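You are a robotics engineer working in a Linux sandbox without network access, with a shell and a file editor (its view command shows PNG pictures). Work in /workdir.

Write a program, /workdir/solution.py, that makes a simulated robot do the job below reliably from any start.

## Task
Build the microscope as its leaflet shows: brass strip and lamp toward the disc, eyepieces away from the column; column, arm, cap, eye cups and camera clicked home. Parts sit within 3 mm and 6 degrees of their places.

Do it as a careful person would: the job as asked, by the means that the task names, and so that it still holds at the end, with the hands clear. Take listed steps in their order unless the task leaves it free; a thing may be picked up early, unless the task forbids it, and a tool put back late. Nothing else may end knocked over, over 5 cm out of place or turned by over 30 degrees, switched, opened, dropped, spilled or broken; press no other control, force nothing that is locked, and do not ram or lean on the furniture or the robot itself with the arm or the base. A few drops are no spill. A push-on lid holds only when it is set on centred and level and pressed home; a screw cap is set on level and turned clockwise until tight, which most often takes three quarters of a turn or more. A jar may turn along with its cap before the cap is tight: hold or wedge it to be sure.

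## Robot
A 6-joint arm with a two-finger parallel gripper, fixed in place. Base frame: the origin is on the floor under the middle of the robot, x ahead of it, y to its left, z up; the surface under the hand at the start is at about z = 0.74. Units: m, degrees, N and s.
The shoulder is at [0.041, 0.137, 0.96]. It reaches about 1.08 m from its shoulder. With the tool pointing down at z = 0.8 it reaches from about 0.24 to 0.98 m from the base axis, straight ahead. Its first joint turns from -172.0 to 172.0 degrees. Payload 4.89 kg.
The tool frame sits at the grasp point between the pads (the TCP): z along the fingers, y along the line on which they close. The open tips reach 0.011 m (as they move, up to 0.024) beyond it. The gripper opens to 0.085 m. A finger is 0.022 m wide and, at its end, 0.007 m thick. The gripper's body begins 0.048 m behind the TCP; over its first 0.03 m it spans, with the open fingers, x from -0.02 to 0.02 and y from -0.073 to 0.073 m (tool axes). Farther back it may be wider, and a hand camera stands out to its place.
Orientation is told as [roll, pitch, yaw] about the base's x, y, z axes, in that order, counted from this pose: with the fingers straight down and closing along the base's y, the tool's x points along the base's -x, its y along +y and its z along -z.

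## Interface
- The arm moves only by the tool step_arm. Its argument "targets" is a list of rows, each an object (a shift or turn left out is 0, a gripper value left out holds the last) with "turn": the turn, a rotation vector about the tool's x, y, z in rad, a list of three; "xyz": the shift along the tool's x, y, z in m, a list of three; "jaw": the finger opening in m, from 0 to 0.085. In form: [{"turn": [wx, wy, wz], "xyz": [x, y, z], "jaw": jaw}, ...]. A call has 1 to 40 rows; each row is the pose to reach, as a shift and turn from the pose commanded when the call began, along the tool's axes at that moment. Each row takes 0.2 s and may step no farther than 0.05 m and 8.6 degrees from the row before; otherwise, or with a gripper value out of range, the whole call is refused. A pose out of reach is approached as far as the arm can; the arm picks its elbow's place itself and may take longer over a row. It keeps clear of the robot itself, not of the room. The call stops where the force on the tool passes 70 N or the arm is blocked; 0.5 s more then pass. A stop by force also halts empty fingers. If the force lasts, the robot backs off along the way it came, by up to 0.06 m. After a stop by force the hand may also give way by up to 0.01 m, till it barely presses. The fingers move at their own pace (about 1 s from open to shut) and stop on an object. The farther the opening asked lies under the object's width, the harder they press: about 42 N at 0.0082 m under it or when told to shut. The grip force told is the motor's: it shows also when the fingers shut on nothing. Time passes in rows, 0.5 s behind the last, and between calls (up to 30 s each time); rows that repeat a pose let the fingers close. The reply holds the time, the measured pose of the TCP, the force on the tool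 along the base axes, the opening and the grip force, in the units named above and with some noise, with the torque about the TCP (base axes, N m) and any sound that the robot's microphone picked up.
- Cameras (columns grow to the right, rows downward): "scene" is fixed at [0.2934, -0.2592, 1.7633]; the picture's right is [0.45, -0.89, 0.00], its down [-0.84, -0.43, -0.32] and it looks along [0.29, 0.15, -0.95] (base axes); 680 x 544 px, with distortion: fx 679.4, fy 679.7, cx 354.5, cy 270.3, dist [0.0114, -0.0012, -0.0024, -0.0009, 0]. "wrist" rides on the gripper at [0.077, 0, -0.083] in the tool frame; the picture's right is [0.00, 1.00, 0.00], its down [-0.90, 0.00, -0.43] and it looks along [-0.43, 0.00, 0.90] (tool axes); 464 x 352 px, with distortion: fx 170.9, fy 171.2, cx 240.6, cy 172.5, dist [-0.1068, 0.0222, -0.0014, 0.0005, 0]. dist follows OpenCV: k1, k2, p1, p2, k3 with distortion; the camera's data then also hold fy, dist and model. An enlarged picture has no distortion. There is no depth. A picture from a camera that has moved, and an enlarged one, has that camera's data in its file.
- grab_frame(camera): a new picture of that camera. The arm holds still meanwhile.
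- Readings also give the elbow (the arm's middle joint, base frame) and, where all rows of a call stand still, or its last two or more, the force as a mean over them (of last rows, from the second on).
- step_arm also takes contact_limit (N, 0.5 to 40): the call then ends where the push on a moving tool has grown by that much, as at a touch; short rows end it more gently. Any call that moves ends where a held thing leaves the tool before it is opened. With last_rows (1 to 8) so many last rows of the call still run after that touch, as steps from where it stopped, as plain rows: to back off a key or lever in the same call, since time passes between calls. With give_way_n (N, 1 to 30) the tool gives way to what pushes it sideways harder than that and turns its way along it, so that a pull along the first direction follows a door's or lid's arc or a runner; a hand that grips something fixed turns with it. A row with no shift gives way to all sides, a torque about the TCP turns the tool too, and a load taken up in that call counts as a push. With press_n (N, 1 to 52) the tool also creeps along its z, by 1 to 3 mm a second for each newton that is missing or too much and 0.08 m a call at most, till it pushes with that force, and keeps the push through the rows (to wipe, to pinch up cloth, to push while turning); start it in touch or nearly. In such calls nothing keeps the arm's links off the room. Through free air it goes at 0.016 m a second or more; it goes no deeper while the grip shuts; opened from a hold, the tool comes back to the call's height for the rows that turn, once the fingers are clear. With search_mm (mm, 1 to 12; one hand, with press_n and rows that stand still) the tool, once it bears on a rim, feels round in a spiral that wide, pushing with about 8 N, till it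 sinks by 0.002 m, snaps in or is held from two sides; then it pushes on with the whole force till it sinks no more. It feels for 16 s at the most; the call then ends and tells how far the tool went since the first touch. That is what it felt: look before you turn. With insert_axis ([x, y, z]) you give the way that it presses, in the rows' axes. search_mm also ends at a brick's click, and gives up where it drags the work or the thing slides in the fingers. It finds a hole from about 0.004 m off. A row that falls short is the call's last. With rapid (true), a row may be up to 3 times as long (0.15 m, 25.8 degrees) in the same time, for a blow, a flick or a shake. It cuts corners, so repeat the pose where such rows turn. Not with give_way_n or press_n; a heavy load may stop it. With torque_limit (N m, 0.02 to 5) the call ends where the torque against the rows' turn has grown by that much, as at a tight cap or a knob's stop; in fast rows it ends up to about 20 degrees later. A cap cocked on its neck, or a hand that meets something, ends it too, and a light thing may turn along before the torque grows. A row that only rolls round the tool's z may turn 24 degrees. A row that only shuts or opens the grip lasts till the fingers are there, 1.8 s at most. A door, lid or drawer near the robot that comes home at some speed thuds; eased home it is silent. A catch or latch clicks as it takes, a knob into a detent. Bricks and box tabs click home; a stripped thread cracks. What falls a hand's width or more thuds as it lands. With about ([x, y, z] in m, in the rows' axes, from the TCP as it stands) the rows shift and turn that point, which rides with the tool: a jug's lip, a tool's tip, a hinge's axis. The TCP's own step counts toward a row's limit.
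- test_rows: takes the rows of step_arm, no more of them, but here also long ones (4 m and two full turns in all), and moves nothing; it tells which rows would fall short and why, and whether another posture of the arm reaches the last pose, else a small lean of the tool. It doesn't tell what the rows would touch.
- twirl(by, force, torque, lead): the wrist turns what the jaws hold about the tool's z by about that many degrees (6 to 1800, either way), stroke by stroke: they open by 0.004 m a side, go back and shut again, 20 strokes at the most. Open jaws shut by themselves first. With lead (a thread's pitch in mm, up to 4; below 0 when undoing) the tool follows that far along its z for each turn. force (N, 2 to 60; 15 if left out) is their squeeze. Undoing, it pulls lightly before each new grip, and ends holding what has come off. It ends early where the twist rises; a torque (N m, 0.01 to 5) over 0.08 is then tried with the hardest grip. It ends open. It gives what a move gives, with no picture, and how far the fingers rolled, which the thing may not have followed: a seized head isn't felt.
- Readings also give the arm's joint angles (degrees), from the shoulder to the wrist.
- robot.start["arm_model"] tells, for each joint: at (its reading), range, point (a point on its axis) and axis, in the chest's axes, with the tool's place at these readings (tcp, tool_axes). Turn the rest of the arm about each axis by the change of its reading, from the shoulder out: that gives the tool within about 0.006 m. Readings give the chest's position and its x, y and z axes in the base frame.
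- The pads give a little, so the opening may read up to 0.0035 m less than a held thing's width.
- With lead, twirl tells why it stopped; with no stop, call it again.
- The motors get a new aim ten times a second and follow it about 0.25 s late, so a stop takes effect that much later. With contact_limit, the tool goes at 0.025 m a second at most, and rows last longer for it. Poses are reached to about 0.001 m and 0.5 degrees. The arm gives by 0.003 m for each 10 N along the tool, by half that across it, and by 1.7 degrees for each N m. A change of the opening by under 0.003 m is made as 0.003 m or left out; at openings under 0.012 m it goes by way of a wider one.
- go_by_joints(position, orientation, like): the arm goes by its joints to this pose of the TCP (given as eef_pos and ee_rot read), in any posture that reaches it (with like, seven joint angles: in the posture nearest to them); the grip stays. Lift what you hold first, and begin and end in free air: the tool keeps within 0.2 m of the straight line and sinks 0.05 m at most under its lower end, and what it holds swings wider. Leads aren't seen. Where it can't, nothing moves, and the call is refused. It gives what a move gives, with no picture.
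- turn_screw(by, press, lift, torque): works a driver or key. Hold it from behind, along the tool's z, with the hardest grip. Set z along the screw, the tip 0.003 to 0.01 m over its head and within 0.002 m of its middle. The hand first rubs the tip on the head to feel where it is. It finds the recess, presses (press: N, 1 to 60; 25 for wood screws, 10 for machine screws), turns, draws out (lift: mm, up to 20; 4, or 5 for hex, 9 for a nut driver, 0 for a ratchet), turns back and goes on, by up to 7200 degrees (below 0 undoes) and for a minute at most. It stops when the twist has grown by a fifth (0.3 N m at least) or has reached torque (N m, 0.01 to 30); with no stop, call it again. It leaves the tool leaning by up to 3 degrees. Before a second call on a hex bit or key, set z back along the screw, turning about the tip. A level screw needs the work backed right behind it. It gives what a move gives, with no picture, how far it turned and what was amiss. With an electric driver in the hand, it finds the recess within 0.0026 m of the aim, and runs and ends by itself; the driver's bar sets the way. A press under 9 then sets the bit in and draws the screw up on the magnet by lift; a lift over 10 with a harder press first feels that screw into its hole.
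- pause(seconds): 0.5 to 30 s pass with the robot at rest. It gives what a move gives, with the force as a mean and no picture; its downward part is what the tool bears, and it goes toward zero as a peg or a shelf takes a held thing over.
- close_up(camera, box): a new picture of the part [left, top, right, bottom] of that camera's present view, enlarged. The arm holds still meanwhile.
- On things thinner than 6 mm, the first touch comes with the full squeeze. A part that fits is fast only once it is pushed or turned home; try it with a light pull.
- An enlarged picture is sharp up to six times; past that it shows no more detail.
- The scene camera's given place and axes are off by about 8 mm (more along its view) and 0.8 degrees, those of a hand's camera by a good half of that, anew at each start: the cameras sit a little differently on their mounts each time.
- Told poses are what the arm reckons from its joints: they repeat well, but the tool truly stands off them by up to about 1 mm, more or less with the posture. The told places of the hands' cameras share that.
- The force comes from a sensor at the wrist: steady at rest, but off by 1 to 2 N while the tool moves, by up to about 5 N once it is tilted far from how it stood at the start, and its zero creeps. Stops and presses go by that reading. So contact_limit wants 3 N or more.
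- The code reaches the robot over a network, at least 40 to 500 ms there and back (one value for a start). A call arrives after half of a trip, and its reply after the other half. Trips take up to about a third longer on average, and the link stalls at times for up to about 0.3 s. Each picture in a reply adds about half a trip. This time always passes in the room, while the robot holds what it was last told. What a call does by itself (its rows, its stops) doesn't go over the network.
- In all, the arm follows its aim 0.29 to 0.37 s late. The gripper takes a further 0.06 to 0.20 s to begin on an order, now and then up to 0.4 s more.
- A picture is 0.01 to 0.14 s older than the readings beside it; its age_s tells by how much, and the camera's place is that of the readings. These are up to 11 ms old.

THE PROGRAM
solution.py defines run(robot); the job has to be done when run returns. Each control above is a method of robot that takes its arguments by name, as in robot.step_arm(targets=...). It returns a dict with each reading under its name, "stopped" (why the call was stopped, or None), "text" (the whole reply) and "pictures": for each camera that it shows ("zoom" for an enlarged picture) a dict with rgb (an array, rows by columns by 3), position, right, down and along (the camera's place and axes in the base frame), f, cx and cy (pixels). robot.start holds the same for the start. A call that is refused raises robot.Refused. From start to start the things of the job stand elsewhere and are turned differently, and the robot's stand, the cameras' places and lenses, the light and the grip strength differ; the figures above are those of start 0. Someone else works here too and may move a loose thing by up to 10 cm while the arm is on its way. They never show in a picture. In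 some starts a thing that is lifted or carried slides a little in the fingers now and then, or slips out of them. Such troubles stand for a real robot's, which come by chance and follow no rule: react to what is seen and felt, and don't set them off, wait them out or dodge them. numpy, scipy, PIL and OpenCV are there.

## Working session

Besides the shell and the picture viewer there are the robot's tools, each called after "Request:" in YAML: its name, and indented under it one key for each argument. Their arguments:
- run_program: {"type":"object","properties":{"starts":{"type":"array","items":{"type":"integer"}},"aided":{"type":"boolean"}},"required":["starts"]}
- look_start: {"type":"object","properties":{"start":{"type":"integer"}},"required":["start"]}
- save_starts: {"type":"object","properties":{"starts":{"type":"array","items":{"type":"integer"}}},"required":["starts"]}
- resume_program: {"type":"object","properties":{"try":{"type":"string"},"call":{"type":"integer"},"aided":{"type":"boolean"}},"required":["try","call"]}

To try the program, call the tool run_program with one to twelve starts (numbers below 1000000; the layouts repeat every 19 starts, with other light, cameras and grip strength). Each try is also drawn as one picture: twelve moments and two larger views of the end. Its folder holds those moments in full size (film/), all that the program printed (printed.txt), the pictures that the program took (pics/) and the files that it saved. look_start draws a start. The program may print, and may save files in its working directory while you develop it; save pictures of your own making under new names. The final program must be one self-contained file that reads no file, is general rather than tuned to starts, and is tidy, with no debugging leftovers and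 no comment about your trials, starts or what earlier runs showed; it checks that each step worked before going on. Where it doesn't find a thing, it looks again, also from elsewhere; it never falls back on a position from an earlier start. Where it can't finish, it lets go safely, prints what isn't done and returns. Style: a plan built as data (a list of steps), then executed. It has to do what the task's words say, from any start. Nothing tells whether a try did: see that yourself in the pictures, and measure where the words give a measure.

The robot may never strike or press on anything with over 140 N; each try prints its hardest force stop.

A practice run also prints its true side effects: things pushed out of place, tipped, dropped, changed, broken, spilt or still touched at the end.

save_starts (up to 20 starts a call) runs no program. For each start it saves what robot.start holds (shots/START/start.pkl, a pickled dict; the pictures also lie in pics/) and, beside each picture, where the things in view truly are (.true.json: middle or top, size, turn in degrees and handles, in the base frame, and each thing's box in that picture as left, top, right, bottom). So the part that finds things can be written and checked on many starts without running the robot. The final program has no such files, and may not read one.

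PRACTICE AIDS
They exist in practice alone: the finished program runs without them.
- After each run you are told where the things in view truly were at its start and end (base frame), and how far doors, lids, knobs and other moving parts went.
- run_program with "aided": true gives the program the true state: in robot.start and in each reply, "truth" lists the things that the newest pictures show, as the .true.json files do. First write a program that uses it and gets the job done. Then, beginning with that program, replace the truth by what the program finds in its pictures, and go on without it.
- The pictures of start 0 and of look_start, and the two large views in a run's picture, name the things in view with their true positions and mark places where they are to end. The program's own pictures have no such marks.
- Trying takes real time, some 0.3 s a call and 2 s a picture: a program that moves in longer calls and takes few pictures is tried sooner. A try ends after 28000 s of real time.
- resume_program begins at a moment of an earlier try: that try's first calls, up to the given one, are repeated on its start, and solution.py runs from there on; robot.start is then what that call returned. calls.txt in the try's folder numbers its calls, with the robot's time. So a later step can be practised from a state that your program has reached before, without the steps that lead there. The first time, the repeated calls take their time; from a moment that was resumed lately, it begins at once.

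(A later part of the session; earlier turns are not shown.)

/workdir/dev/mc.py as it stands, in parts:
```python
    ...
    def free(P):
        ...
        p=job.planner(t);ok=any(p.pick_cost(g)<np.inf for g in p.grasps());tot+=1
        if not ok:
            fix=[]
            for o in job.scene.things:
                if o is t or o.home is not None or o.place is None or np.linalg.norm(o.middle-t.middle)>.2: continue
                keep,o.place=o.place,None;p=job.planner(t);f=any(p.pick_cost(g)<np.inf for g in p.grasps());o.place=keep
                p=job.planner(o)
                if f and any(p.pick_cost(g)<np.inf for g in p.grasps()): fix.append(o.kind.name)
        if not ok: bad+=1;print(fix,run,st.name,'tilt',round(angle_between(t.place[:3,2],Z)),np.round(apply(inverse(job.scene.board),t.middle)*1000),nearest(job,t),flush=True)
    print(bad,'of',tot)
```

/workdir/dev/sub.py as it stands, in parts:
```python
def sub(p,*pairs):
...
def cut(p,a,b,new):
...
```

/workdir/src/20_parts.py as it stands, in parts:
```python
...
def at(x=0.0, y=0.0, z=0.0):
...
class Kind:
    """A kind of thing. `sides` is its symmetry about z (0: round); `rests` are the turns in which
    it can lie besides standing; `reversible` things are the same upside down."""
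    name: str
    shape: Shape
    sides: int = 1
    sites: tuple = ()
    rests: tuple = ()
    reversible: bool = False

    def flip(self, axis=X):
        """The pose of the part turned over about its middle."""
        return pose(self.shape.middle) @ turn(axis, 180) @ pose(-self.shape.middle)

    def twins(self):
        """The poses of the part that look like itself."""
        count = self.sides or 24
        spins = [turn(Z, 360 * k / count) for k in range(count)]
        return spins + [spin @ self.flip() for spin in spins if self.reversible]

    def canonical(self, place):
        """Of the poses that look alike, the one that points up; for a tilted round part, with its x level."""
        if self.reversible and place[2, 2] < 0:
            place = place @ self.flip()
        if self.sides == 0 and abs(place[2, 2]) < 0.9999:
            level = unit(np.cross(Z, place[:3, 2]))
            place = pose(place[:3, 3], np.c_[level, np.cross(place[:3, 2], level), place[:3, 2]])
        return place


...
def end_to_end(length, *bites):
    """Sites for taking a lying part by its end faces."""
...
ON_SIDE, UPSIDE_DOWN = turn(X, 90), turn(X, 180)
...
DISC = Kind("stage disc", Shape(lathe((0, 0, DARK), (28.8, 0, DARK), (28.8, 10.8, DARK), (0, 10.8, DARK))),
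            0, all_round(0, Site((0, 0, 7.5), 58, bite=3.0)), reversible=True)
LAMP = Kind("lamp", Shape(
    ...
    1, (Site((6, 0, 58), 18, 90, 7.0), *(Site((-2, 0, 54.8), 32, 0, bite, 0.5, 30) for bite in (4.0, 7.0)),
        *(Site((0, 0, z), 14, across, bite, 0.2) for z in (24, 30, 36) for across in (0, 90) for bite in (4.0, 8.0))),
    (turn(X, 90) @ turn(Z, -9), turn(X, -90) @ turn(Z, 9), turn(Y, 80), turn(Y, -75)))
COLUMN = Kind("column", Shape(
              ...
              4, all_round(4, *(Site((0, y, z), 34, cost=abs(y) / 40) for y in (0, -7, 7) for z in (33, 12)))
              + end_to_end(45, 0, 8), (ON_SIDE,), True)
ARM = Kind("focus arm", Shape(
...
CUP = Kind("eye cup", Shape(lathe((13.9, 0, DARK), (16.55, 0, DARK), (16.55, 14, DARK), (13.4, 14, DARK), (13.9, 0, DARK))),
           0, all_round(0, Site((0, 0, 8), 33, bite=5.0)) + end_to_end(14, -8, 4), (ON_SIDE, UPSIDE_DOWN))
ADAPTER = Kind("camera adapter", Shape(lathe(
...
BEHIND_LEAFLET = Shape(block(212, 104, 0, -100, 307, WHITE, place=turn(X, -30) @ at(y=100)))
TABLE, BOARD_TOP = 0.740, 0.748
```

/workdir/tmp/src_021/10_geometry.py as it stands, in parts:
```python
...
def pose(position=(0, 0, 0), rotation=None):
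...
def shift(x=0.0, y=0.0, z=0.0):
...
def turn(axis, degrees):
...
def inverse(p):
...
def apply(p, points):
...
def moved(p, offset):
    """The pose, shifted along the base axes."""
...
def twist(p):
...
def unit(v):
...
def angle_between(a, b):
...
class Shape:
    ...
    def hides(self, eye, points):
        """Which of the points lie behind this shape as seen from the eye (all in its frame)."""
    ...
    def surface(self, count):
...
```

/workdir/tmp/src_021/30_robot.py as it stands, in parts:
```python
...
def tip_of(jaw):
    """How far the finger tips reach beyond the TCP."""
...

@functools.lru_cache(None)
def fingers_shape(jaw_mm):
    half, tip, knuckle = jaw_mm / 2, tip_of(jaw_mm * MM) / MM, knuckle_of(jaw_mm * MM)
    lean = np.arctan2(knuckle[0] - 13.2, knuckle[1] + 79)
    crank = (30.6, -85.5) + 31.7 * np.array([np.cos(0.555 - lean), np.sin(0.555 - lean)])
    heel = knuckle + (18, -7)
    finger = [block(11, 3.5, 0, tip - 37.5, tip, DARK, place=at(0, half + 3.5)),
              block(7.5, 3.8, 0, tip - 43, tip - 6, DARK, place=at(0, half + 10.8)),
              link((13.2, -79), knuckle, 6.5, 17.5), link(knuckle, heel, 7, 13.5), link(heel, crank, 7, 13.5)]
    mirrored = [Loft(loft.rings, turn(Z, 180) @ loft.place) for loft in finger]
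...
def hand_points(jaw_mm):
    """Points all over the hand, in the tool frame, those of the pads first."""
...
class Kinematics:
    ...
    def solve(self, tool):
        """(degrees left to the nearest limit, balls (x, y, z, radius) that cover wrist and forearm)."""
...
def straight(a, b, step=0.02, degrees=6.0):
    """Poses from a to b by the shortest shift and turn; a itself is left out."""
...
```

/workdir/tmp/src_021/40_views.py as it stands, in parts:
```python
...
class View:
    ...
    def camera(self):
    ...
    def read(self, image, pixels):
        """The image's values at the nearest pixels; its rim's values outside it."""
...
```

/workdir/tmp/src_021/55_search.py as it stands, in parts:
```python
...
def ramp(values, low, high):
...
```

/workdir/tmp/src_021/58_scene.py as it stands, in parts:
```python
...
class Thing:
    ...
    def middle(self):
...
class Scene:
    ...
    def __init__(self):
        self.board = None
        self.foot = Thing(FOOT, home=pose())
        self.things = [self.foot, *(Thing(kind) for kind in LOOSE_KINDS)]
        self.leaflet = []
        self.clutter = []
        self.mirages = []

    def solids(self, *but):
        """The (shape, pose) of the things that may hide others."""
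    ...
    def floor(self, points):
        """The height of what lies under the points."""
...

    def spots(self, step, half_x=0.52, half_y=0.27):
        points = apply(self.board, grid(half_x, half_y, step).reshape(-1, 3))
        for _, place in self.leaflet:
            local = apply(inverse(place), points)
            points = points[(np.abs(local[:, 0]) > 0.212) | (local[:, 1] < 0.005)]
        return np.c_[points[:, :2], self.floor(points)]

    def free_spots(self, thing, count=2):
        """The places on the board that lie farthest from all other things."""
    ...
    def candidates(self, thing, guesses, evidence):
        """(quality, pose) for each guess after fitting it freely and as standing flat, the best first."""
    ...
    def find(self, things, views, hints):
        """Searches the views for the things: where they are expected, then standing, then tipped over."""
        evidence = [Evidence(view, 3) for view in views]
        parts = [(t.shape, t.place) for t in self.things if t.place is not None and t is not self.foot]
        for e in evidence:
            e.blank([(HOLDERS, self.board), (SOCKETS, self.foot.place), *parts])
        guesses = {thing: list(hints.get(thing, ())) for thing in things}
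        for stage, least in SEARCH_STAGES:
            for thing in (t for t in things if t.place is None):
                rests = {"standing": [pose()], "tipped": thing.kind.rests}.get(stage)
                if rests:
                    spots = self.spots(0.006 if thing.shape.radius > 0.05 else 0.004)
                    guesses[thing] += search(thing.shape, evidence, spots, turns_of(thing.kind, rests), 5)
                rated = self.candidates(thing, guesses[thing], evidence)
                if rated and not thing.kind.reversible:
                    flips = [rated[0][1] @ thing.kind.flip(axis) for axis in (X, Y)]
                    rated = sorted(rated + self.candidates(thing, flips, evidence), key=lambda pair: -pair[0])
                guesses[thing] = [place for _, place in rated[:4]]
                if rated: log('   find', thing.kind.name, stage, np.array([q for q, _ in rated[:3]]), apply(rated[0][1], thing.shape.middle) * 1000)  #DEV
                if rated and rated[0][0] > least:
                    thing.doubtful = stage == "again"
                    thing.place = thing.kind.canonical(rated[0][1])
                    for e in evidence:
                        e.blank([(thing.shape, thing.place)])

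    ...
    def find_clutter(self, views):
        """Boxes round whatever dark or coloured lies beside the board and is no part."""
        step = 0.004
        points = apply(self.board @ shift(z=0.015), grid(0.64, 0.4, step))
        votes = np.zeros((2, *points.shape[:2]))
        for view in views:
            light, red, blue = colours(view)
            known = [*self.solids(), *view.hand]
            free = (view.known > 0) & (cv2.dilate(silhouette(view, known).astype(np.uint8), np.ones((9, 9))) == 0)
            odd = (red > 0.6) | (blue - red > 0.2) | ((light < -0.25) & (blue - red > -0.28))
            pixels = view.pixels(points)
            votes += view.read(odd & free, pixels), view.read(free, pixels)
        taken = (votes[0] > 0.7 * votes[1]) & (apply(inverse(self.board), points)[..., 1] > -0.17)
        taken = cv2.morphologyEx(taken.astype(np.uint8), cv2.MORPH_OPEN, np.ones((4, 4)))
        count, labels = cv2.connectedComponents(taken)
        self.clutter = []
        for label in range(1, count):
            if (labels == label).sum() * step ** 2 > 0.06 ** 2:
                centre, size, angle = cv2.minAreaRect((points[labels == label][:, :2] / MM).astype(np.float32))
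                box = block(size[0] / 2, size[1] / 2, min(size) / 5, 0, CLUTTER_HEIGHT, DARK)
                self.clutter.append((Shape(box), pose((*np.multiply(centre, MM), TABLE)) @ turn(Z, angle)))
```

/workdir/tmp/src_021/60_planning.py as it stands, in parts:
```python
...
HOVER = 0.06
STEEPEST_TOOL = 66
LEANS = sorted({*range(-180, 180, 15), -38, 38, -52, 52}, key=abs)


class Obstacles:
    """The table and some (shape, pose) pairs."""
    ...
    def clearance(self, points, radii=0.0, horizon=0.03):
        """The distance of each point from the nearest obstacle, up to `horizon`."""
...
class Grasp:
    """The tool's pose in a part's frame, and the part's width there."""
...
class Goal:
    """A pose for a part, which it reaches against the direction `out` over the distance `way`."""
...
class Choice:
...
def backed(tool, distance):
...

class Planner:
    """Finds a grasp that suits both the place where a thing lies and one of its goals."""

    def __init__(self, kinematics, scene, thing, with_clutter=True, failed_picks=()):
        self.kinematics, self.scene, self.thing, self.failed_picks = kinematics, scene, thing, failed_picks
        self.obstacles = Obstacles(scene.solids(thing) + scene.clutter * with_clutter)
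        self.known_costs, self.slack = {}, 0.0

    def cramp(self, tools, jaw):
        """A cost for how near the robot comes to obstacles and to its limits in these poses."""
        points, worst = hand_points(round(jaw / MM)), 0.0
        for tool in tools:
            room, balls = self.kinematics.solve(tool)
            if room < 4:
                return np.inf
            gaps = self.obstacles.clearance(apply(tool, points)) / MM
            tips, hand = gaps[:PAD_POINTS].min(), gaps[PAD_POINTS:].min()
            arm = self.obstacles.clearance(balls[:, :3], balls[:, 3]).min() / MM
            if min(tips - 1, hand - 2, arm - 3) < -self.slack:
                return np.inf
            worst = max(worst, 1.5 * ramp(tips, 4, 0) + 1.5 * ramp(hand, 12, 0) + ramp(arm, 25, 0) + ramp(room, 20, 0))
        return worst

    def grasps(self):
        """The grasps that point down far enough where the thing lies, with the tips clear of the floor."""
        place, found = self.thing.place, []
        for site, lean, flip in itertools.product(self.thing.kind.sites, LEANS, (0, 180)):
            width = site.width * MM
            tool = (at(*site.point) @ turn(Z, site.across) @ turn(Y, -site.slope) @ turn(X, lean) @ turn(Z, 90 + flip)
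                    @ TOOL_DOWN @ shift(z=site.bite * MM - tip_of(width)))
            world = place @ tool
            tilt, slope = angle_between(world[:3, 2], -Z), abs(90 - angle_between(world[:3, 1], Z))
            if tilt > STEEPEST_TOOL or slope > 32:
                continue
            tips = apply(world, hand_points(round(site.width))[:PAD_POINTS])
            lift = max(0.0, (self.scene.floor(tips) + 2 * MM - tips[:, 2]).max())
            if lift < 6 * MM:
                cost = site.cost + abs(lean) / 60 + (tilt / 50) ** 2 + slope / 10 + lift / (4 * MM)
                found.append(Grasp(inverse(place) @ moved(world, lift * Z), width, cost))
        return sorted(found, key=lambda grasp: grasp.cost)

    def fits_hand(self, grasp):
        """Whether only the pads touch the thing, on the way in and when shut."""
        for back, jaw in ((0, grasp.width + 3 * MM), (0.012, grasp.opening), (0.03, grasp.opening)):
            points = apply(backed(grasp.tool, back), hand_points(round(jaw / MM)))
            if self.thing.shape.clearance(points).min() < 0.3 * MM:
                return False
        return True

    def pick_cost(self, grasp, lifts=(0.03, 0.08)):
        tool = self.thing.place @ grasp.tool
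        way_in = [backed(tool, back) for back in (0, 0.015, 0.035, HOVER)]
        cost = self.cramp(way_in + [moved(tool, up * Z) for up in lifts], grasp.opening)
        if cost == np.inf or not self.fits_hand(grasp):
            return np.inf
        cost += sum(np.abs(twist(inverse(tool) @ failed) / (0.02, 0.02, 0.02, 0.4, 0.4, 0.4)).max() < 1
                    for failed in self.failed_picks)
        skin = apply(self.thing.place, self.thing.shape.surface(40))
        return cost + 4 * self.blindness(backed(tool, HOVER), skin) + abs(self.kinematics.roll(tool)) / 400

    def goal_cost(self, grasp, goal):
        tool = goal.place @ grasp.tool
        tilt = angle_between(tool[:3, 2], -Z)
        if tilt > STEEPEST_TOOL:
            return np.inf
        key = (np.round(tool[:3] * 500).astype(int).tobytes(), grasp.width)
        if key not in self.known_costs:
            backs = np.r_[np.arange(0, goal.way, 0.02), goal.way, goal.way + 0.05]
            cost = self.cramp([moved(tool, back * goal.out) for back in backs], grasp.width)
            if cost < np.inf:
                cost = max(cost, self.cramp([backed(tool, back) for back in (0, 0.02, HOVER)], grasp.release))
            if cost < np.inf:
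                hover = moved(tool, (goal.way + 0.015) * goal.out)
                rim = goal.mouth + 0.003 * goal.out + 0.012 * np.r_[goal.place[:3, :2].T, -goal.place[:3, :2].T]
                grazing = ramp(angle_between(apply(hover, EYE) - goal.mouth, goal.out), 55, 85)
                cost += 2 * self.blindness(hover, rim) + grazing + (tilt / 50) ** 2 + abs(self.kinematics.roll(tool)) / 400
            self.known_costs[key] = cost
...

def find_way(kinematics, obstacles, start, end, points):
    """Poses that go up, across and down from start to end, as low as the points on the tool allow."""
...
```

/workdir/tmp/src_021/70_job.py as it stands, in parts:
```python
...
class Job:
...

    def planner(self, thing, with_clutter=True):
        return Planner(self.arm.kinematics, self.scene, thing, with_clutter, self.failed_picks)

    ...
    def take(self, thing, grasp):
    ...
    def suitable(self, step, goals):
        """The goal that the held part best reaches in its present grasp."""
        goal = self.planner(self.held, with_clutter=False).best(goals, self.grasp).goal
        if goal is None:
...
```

```bash
cd /workdir && cat > tmp/e1.py <<'E'
exec(open('/workdir/dev/sub.py').read())
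# kinds
sub('20_parts.py',
'''    """A kind of thing. `sides` is its symmetry about z (0: round); `rests` are the turns in which
    it can lie besides standing; `reversible` things are the same upside down."""''',
'''    """A kind of thing. `sides` is its symmetry about z (0: round); `rests` are the turns in which
    it can lie besides standing; `alike` things look the same upside down, and `reversible` ones also fit so;
    `telltale` is a point that has to be in sight for its pose in the fingers to be known."""''',
'''    reversible: bool = False

''','''    alike: bool = False
    reversible: bool = False
    telltale: tuple = None

''',
'''    def twins(self):
        """The poses of the part that look like itself."""''','''    def lookalikes(self):
        """The other poses of the part that a rough search may take for this one."""
        spins = [turn(Z, angle) for angle in ((0, 90, 180, 270) if self.sides == 1 else (0,))]
        return [] if self.alike else spins[1:] + [spin @ self.flip() for spin in spins]

    def twins(self):
        """The poses of the part that fit its seat as well as this one."""''',
'''"""Of the poses that look alike, the one''','''"""Of the poses that fit alike, the one''',
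'''bite=3.0)), reversible=True)''','''bite=3.0)), (ON_SIDE,), alike=True, reversible=True)''',
'''+ end_to_end(45, 0, 8), (ON_SIDE,), True)''','''+ end_to_end(45, 0, 8), (ON_SIDE,), alike=True, reversible=True)''',
'''end_to_end(14, -8, 4), (ON_SIDE, UPSIDE_DOWN))''','''end_to_end(14, -8, 4), (ON_SIDE, UPSIDE_DOWN), alike=True)''',
'''turn(Y, 80), turn(Y, -75)))''','''turn(Y, 80), turn(Y, -75)), telltale=(0, 0, 0))''',
'''for z in (24, 30, 36) for across''','''for z in (8, 24, 30, 36) for across''')

cut('60_planning.py','class Planner:','def find_way','''class Planner:
    """Finds a grasp that suits both the place where a thing lies and one of its goals.
    Unless it is `strict`, the hand may brush against cloth."""

    def __init__(self, kinematics, scene, thing, strict=True, failed_picks=()):
        self.kinematics, self.scene, self.thing, self.failed_picks = kinematics, scene, thing, failed_picks
        behind = [(BEHIND_LEAFLET, place) for _, place in scene.leaflet]
        self.obstacles = Obstacles(scene.solids(thing) + behind + (scene.clutter if strict else scene.firm_clutter))
        self.known, self.slack = {}, 0.0

    def recall(self, key, work_out):
        if key not in self.known:
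            self.known[key] = work_out()
        return self.known[key]

    def cramp(self, tools, jaw):
        """A cost for how near the robot comes to obstacles and to its limits in these poses."""
        points, worst = hand_points(round(jaw / MM)), 0.0
        for tool in tools:
            room, balls = self.kinematics.solve(tool)
            if room < 4:
                return np.inf
            gaps = self.obstacles.clearance(apply(tool, points)) / MM
            tips, hand = gaps[:PAD_POINTS].min(), gaps[PAD_POINTS:].min()
            arm = self.obstacles.clearance(balls[:, :3], balls[:, 3]).min() / MM
            if min(tips - 1, hand - 2, arm - 3) < -self.slack:
                return np.inf
            worst = max(worst, 1.5 * ramp(tips, 4, 0) + 1.5 * ramp(hand, 12, 0) + ramp(arm, 25, 0) + ramp(room, 20, 0))
        return worst

    def grasps(self):
        """The grasps that point down far enough where the thing lies, with the tips clear of the floor."""
        place, found = self.thing.place, []
        for site, lean, tool in grips_of(self.thing.kind):
            world = place @ tool
            if world[2, 2] > -np.cos(np.radians(STEEPEST_TOOL)) or abs(world[2, 1]) > np.sin(np.radians(32)):
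                continue
            tilt, slope = np.degrees([np.arccos(min(-world[2, 2], 1)), np.arcsin(abs(world[2, 1]))])
            tips = apply(world, hand_points(round(site.width))[:PAD_POINTS])
            lift = max(0.0, (self.scene.floor(tips) + 2 * MM - tips[:, 2]).max())
            if lift < 6 * MM:
                cost = site.cost + abs(lean) / 60 + (tilt / 50) ** 2 + slope / 10 + lift / (4 * MM)
                found.append(Grasp(inverse(place) @ moved(world, lift * Z), site.width * MM, cost))
        return sorted(found, key=lambda grasp: grasp.cost)

    def fits_hand(self, grasp):
        """Whether only the pads touch the thing, on the way in and when shut."""
        for back, jaw in ((0, grasp.width + 3 * MM), (0.012, grasp.opening), (0.03, grasp.opening)):
            points = apply(backed(grasp.tool, back), hand_points(round(jaw / MM)))
            if self.thing.shape.clearance(points).min() < 0.3 * MM:
                return False
        return True

    def hides_telltale(self, grasp):
        point, eye = self.thing.kind.telltale, apply(grasp.tool, EYE)
        if point is None:
            return False
        return self.thing.shape.hides(eye, np.array([point]) * MM + 0.008 * unit((eye[0], eye[1], 0)))[0]

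    def pick_cost(self, grasp, lifts=(0.03, 0.08)):
        tool = self.thing.place @ grasp.tool
        way_in = [backed(tool, back) for back in (0, 0.015, 0.035, HOVER)]
        cost = self.cramp(way_in + [moved(tool, up * Z) for up in lifts], grasp.opening)
        if cost == np.inf or not self.fits_hand(grasp):
            return np.inf
        for failed, flip in itertools.product(self.failed_picks, (0, 180)):
            cost += 2 * (np.abs(twist(inverse(tool) @ failed @ turn(Z, flip)) / np.repeat((0.02, 0.4), 3)).max() < 1)
        skin = apply(self.thing.place, self.thing.shape.surface(40))
        cost += 4 * self.blindness(backed(tool, HOVER), skin) + 3 * self.hides_telltale(grasp)
        return cost + abs(self.kinematics.roll(tool)) / 400

    def goal_cost(self, grasp, goal):
        tool = goal.place @ grasp.tool
        backs = np.r_[np.arange(0, goal.way, 0.02), goal.way, goal.way + 0.05]
        cost = self.cramp([moved(tool, back * goal.out) for back in backs], grasp.width)
        if cost < np.inf:
            cost = max(cost, self.cramp([backed(tool, back) for back in (0, 0.02, HOVER)], grasp.release))
        if cost < np.inf:
            hover = moved(tool, (goal.way + 0.015) * goal.out)
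            rim = goal.mouth + 0.003 * goal.out + 0.012 * np.r_[goal.place[:3, :2].T, -goal.place[:3, :2].T]
            cost += 2 * self.blindness(hover, rim) + ramp(angle_between(apply(hover, EYE) - goal.mouth, goal.out), 55, 85)
        return cost + (angle_between(tool[:3, 2], -Z) / 50) ** 2 + abs(self.kinematics.roll(tool)) / 400

    def blindness(self, tool, points):
        """The share of the points that other things hide from the hand camera."""
        eye = apply(tool, EYE)
        points, hidden = points + 0.01 * unit(eye - points), np.zeros(len(points), bool)
        for shape, place in self.scene.solids(self.thing):
            hidden |= shape.hides(apply(inverse(place), eye), apply(inverse(place), points))
        return hidden.mean()

    def best(self, goals, in_hand=None):
        """The cheapest choice of grasp and goal; with the grasp `in_hand`, of the goal alone."""
        choice, self.slack = Choice(), 2.0 if in_hand else 0.0
        for grasp in [in_hand] if in_hand else self.recall(self.thing.place.tobytes(), self.grasps):
            if grasp.cost >= choice.cost:
                break
            for goal in goals:
                tool = goal.place @ grasp.tool
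                if tool[2, 2] > -np.cos(np.radians(STEEPEST_TOOL)):
                    continue
                cost = grasp.cost + goal.cost + (0 if in_hand else self.recall(id(grasp), lambda: self.pick_cost(grasp)))
                if cost < choice.cost:
                    key = (np.round(tool[:3] * 500).astype(int).tobytes(), grasp.width)
                    cost += self.recall(key, lambda: self.goal_cost(grasp, goal))
                if cost < choice.cost:
                    choice = Choice(cost, self.thing, grasp, goal)
        return choice

    def cheapest(self, grasps=None, lifts=(0.03, 0.08)):
        """The cheapest choice of a grasp alone, without a goal."""
        choice = Choice()
        for grasp in grasps or self.grasps():
            cost = grasp.cost + self.pick_cost(grasp, lifts) if grasp.cost < choice.cost else np.inf
            if cost < choice.cost:
                choice = Choice(cost, self.thing, grasp)
        return choice

    def resting_goals(self, rest):
        """Goals that lay the thing down in the given turn where the board is free."""
        shape, goals = self.thing.shape, []
        height = -((shape.points - shape.middle) @ rest[2, :3]).min()
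        for spot in self.recall("spots", lambda: self.scene.free_spots(self.thing)):
            goals += [Goal(pose(spot + height * Z) @ turn(Z, angle) @ rest @ pose(-shape.middle), Z, 0.0)
                      for angle in range(0, 360, 30)]
        return goals

    def detour(self, goals):
        """A choice that lays the thing down in such a way that a second grasp can bring it to a goal;
        failing that, one that only gets it into the open."""
        thing, place = self.thing, self.thing.place
        for rest in (pose(), pose(rotation=place[:3, :3]), *thing.kind.rests):
            stops = [stop for stop in self.resting_goals(rest)[:12] if self.best([stop]).grasp]
            for stop in stops:
                thing.place = stop.place
                stop.cost = self.best(goals).cost
            thing.place = place
            choice = self.best([stop for stop in stops if stop.cost < np.inf])
            if choice.grasp:
                return choice
        return self.cheapest()

    def shoves(self):
        """The shifts that the thing is free to make on its floor, first those after which it is easy to take."""
        thing, place, rated = self.thing, self.thing.place, []
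        skin, grasps = apply(place, thing.shape.skin) + 2 * MM * Z, self.grasps()[:40]
        tightest = min(self.obstacles.clearance(skin).min(), 0) - 1.5 * MM
        for angle in range(0, 360, 20):
            for steps in range(1, 8):
                offset = steps * 0.01 * turn(Z, angle)[:3, 0]
                thing.place = moved(place, offset)
                if self.obstacles.clearance(skin + offset).min() < tightest or not self.scene.near_board(thing.middle):
                    break
                if steps in (2, 4, 7):
                    rated.append((min(self.cheapest(grasps).cost, 20) - steps / 10, offset))
        thing.place = place
        return [offset for _, offset in sorted(rated, key=lambda pair: pair[0])]

    def stroke(self):
        """The first and last tool pose of a push with shut fingers that frees the thing; None if there is none."""
        thing, points = self.thing, hand_points(0)
        heights, to_thing = apply(thing.place, thing.shape.points)[:, 2], inverse(thing.place)
        for offset, share, turned in itertools.product(self.shoves(), (0.25, 0.7), PUSHING_TURNS):
            way, pads = unit(offset), apply(turned, points[:PAD_POINTS])
            tip = np.r_[thing.middle[:2], heights.min() + share * np.ptp(heights)]
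            start = moved(turned, tip - pads[pads[:, 2].argmin()] * Z - tip_of(0) * turned[:3, 2] * (1, 1, 0))
            while thing.shape.clearance(apply(to_thing @ start, points[:PAD_POINTS])).min() < 3 * MM:
                start = moved(start, -2 * MM * way)
            way_in = [backed(start, back) for back in (0, 0.015, 0.035, HOVER)]
            end = moved(start, offset + 3 * MM * way)
            if (self.cramp([*way_in, *straight(start, end, 0.01), backed(end, 0.03), backed(end, HOVER)], 0) < np.inf
                    and min(thing.shape.clearance(apply(to_thing @ tool, points)).min() for tool in way_in) > MM):
                return start, end
        return None


''')
sub('60_planning.py',
'''LEANS = sorted({*range(-180, 180, 15), -38, 38, -52, 52}, key=abs)
''','''LEANS = sorted({*range(-180, 180, 15), -38, 38, -52, 52}, key=abs)
PUSHING_TURNS = [turn(Z, yaw) @ turn(Y, tilt) @ turn(Z, roll) @ TOOL_DOWN for tilt in (0, 25, 50)
                 for roll in ((0, 90, 180, 270) if tilt else (0,)) for yaw in range(0, 360, 45)]
''',
'''class Planner:''','''@functools.lru_cache(None)
def grips_of(kind):
    """(site, lean, tool pose in the part's frame) for all ways to close on a kind."""
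    return [(site, lean, at(*site.point) @ turn(Z, site.across) @ turn(Y, -site.slope) @ turn(X, lean)
             @ turn(Z, 90 + flip) @ TOOL_DOWN @ shift(z=site.bite * MM - tip_of(site.width * MM)))
            for site, lean, flip in itertools.product(kind.sites, LEANS, (0, 180))]


class Planner:''')

sub('58_scene.py',
'''        self.clutter = []
        self.mirages''','''        self.clutter = []
        self.firm_clutter = []
        self.mirages''',
'''    def spots(self''','''    def near_board(self, point):
        return (np.abs(apply(inverse(self.board), point)[:2] - (0, 0.035)) < (0.48, 0.205)).all()

    def spots(self''',
'''                if rated and not thing.kind.reversible:
                    flips = [rated[0][1] @ thing.kind.flip(axis) for axis in (X, Y)]
                    rated = sorted(rated + self.candidates(thing, flips, evidence), key=lambda pair: -pair[0])
''','''                if rated:
                    others = [rated[0][1] @ other for other in thing.kind.lookalikes()]
                    rated = sorted(rated + self.candidates(thing, others, evidence), key=lambda pair: -pair[0])
''',
'''"""Boxes round whatever dark or coloured lies beside the board and is no part."""''','''"""Boxes round whatever lies beside the board and is no part: coloured cloth and dark, firm things."""''',
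'''        votes = np.zeros((2, *points.shape[:2]))
        for view in views:
            light''','''        votes = np.zeros((3, *points.shape[:2]))
        for view in views:
            light''',
'''            odd = (red > 0.6) | (blue - red > 0.2) | ((light < -0.25) & (blue - red > -0.28))
            pixels = view.pixels(points)
            votes += view.read(odd & free, pixels), view.read(free, pixels)
''','''            coloured = (red > 0.6) | (blue - red > 0.2)
            odd = coloured | ((light < -0.25) & (blue - red > -0.28))
            votes += [view.read(mask, view.pixels(points)) for mask in (odd & free, free, coloured & free)]
''',
'''        self.clutter = []
        for label''','''        self.clutter, self.firm_clutter = [], []
        for label''',
'''pose((*np.multiply(centre, MM), TABLE)) @ turn(Z, angle)))
''','''pose((*np.multiply(centre, MM), TABLE)) @ turn(Z, angle)))
                if votes[2][labels == label].sum() < 0.6 * votes[0][labels == label].sum():
                    self.firm_clutter.append(self.clutter[-1])
''')
E
python3 tmp/e1.py && python3 - <<'E'
s=open('/workdir/dev/mc.py').read()
i=s.index("        if not ok:\n");j=s.index("        if not ok: bad")
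s=s[:i]+"""        if not ok:
            fix=[];t0=time.time();p=job.planner(t,False)
            if any(p.pick_cost(g)<np.inf for g in p.grasps()): fix=['soft']
            else:
                r=job.planner(t).stroke() or job.planner(t,False).stroke()
                if r:
                    keep=t.place;t.place=moved(keep,(r[1]-r[0])[:3,3]*.95);fix=['push',np.round((r[1]-r[0])[:2,3]*1000),round(angle_between(r[0][:3,2],-Z)),round(job.planner(t,False).cheapest().cost,1)];t.place=keep
            fix.append(f'{time.time()-t0:.0f}s')
"""+s[j:]
open('/workdir/dev/mc.py','w').write(s)
E
sed -i 's/def planner(self, thing, with_clutter=True):/def planner(self, thing, strict=True):/; s/self.scene, thing, with_clutter, self.failed_picks)/self.scene, thing, strict, self.failed_picks)/; s/with_clutter=False/strict=False/' src/70_job.py
(timeout 560 python3 dev/mc.py 1 20 > tmp/mc1.txt 2>&1 &  timeout 560 python3 dev/mc.py 2 20 > tmp/mc2.txt 2>&1; wait); cat tmp/mc1.txt tmp/mc2.txt
```

```text
['24s'] 015_start1 zoom body tilt 0 [35. 42. 60.] ['foot:0', 'stage disc:2', 'lamp:7']
['push', array([-21., -37.]), 50, np.float64(2.2), '4s'] 015_start5 right eyepiece tilt 90 [ 87. 188.  15.] ['leaflet:0', 'foot:42']
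['soft', '0s'] 015_start6 lamp tilt 75 [-452.  103.   13.] ['clutter:1']
['18s'] 015_start12 camera adapter tilt 90 [27. 35. 39.] ['foot:0', 'stage disc:0', 'lamp:19']
['push', array([11., 20.]), 50, inf, '18s'] 015_start12 left eyepiece tilt 0 [26. 36. 46.] ['foot:0', 'stage disc:4', 'lamp:20']
['push', array([ -4., -23.]), 50, inf, '15s'] 015_start13 column cap tilt 90 [-1. 55. 39.] ['foot:0', 'stage disc:10', 'sleeve:12']
['push', array([69., 25.]), 25, np.float64(0.4), '7s'] 015_start13 column cap tilt 0 [-38.  81.  33.] ['foot:0', 'column:14', 'sleeve:20']
['push', array([-56., -47.]), 0, np.float64(1.6), '2s'] 015_start13 lamp tilt 80 [370. -60.  24.] ['camera:1', 'eye cup:14', 'clutter:33']
['push', array([-56.,  47.]), 50, np.float64(1.5), '1s'] 015_start13 lamp tilt 80 [484. -73.  16.] ['clutter:2']
['soft', '0s'] 017_start19 stage disc tilt 90 [-453. -149.   29.] ['clutter:1']
['push', array([56., 47.]), 25, np.float64(3.3), '4s'] 017_start21 column cap tilt 180 [-104.   20.   16.] ['foot:1']
['soft', '0s'] 020_start22 lamp tilt 75 [-449.  120.   13.] ['clutter:11']
['push', array([13., 72.]), 0, np.float64(1.7), '5s'] 020_start23 lamp tilt 80 [-30.  49.  40.] ['foot:0', 'stage disc:4']
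['push', array([  7., -42.]), 50, inf, '9s'] 020_start29 column cap tilt 180 [-18.  48.  33.] ['foot:0', 'stage disc:8', 'column:19']
['push', array([-56.,  47.]), 25, np.float64(0.1), '2s'] 020_start29 column cap tilt 0 [-104.   30.   16.] ['foot:1']
['push', array([13., 72.]), 25, np.float64(0.8), '3s'] 020_start29 zoom body tilt 50 [ -9. -46.  63.] ['foot:0', 'focus arm:4', 'stage disc:5']
['push', array([-13., -72.]), 50, np.float64(0.0), '8s'] 020_start30 left eyepiece tilt 0 [61. 25. 46.] ['foot:0', 'lamp:3', 'stage disc:25']
['push', array([-73.,   0.]), 0, inf, '0s'] 020_start30 lamp tilt 90 [-108.   71.   19.] ['focus arm:1', 'foot:5']
['push', array([73.,  0.]), 0, np.float64(3.0), '1s'] 020_start36 lamp tilt 90 [-111.   43.   19.] ['focus arm:1', 'foot:8']
19 of 360
['soft', '0s'] 015_start5 lamp tilt 90 [-450.   59.   11.] ['clutter:0']
['16s'] 015_start5 right eye cup tilt 90 [459.  86.  17.] ['clutter:0']
['push', array([56., 47.]), 50, np.float64(1.6), '4s'] 015_start7 sleeve tilt 90 [-214. -122.   25.] ['focus arm:5']
['push', array([-56.,  47.]), 25, np.float64(3.3), '3s'] 015_start7 column cap tilt 180 [-102.   66.   16.] ['foot:2']
['push', array([ 11., -20.]), 50, inf, '31s'] 015_start7 camera adapter tilt 90 [-27.  33.  39.] ['foot:0', 'stage disc:0', 'sleeve:29']
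['soft', '0s'] 015_start9 right eye cup tilt 90 [342. -18.  25.] ['camera:2']
['push', array([ 69., -25.]), 25, np.float64(3.8), '2s'] 015_start9 lamp tilt 90 [-228.   56.   19.] ['holders:1', 'focus arm:4', 'column:12']
['push', array([-69., -25.]), 0, np.float64(1.7), '7s'] 015_start13 lamp tilt 80 [248. -52.  24.] ['eye cup:1', 'binocular head:24', 'camera:44']
['18s'] 015_start14 zoom body tilt 50 [32. 41. 63.] ['foot:0', 'focus arm:1', 'stage disc:1']
['soft', '0s'] 017_start19 lamp tilt 80 [-456.   76.   16.] ['clutter:0']
['push', array([-13., -72.]), 50, np.float64(1.8), '5s'] 017_start19 right eyepiece tilt 80 [ 45. -28.  40.] ['foot:0', 'stage disc:1', 'lamp:10']
['push', array([36., 63.]), 50, np.float64(2.9), '3s'] 020_start22 column cap tilt 180 [-58.  83.  33.] ['foot:0', 'sleeve:30', 'column:32']
['push', array([-69.,  25.]), 50, np.float64(3.4), '1s'] 020_start22 column cap tilt 180 [-103.   73.   16.] ['foot:1']
['push', array([-13.,  72.]), 25, np.float64(1.3), '1s'] 020_start34 right eyepiece tilt 80 [354. -13.  23.] ['camera:0', 'eye cup:9', 'clutter:35']
['push', array([-11., -20.]), 0, inf, '13s'] 020_start37 lamp tilt 90 [-148.   69.   19.] ['focus arm:0', 'foot:41']
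15 of 360
```

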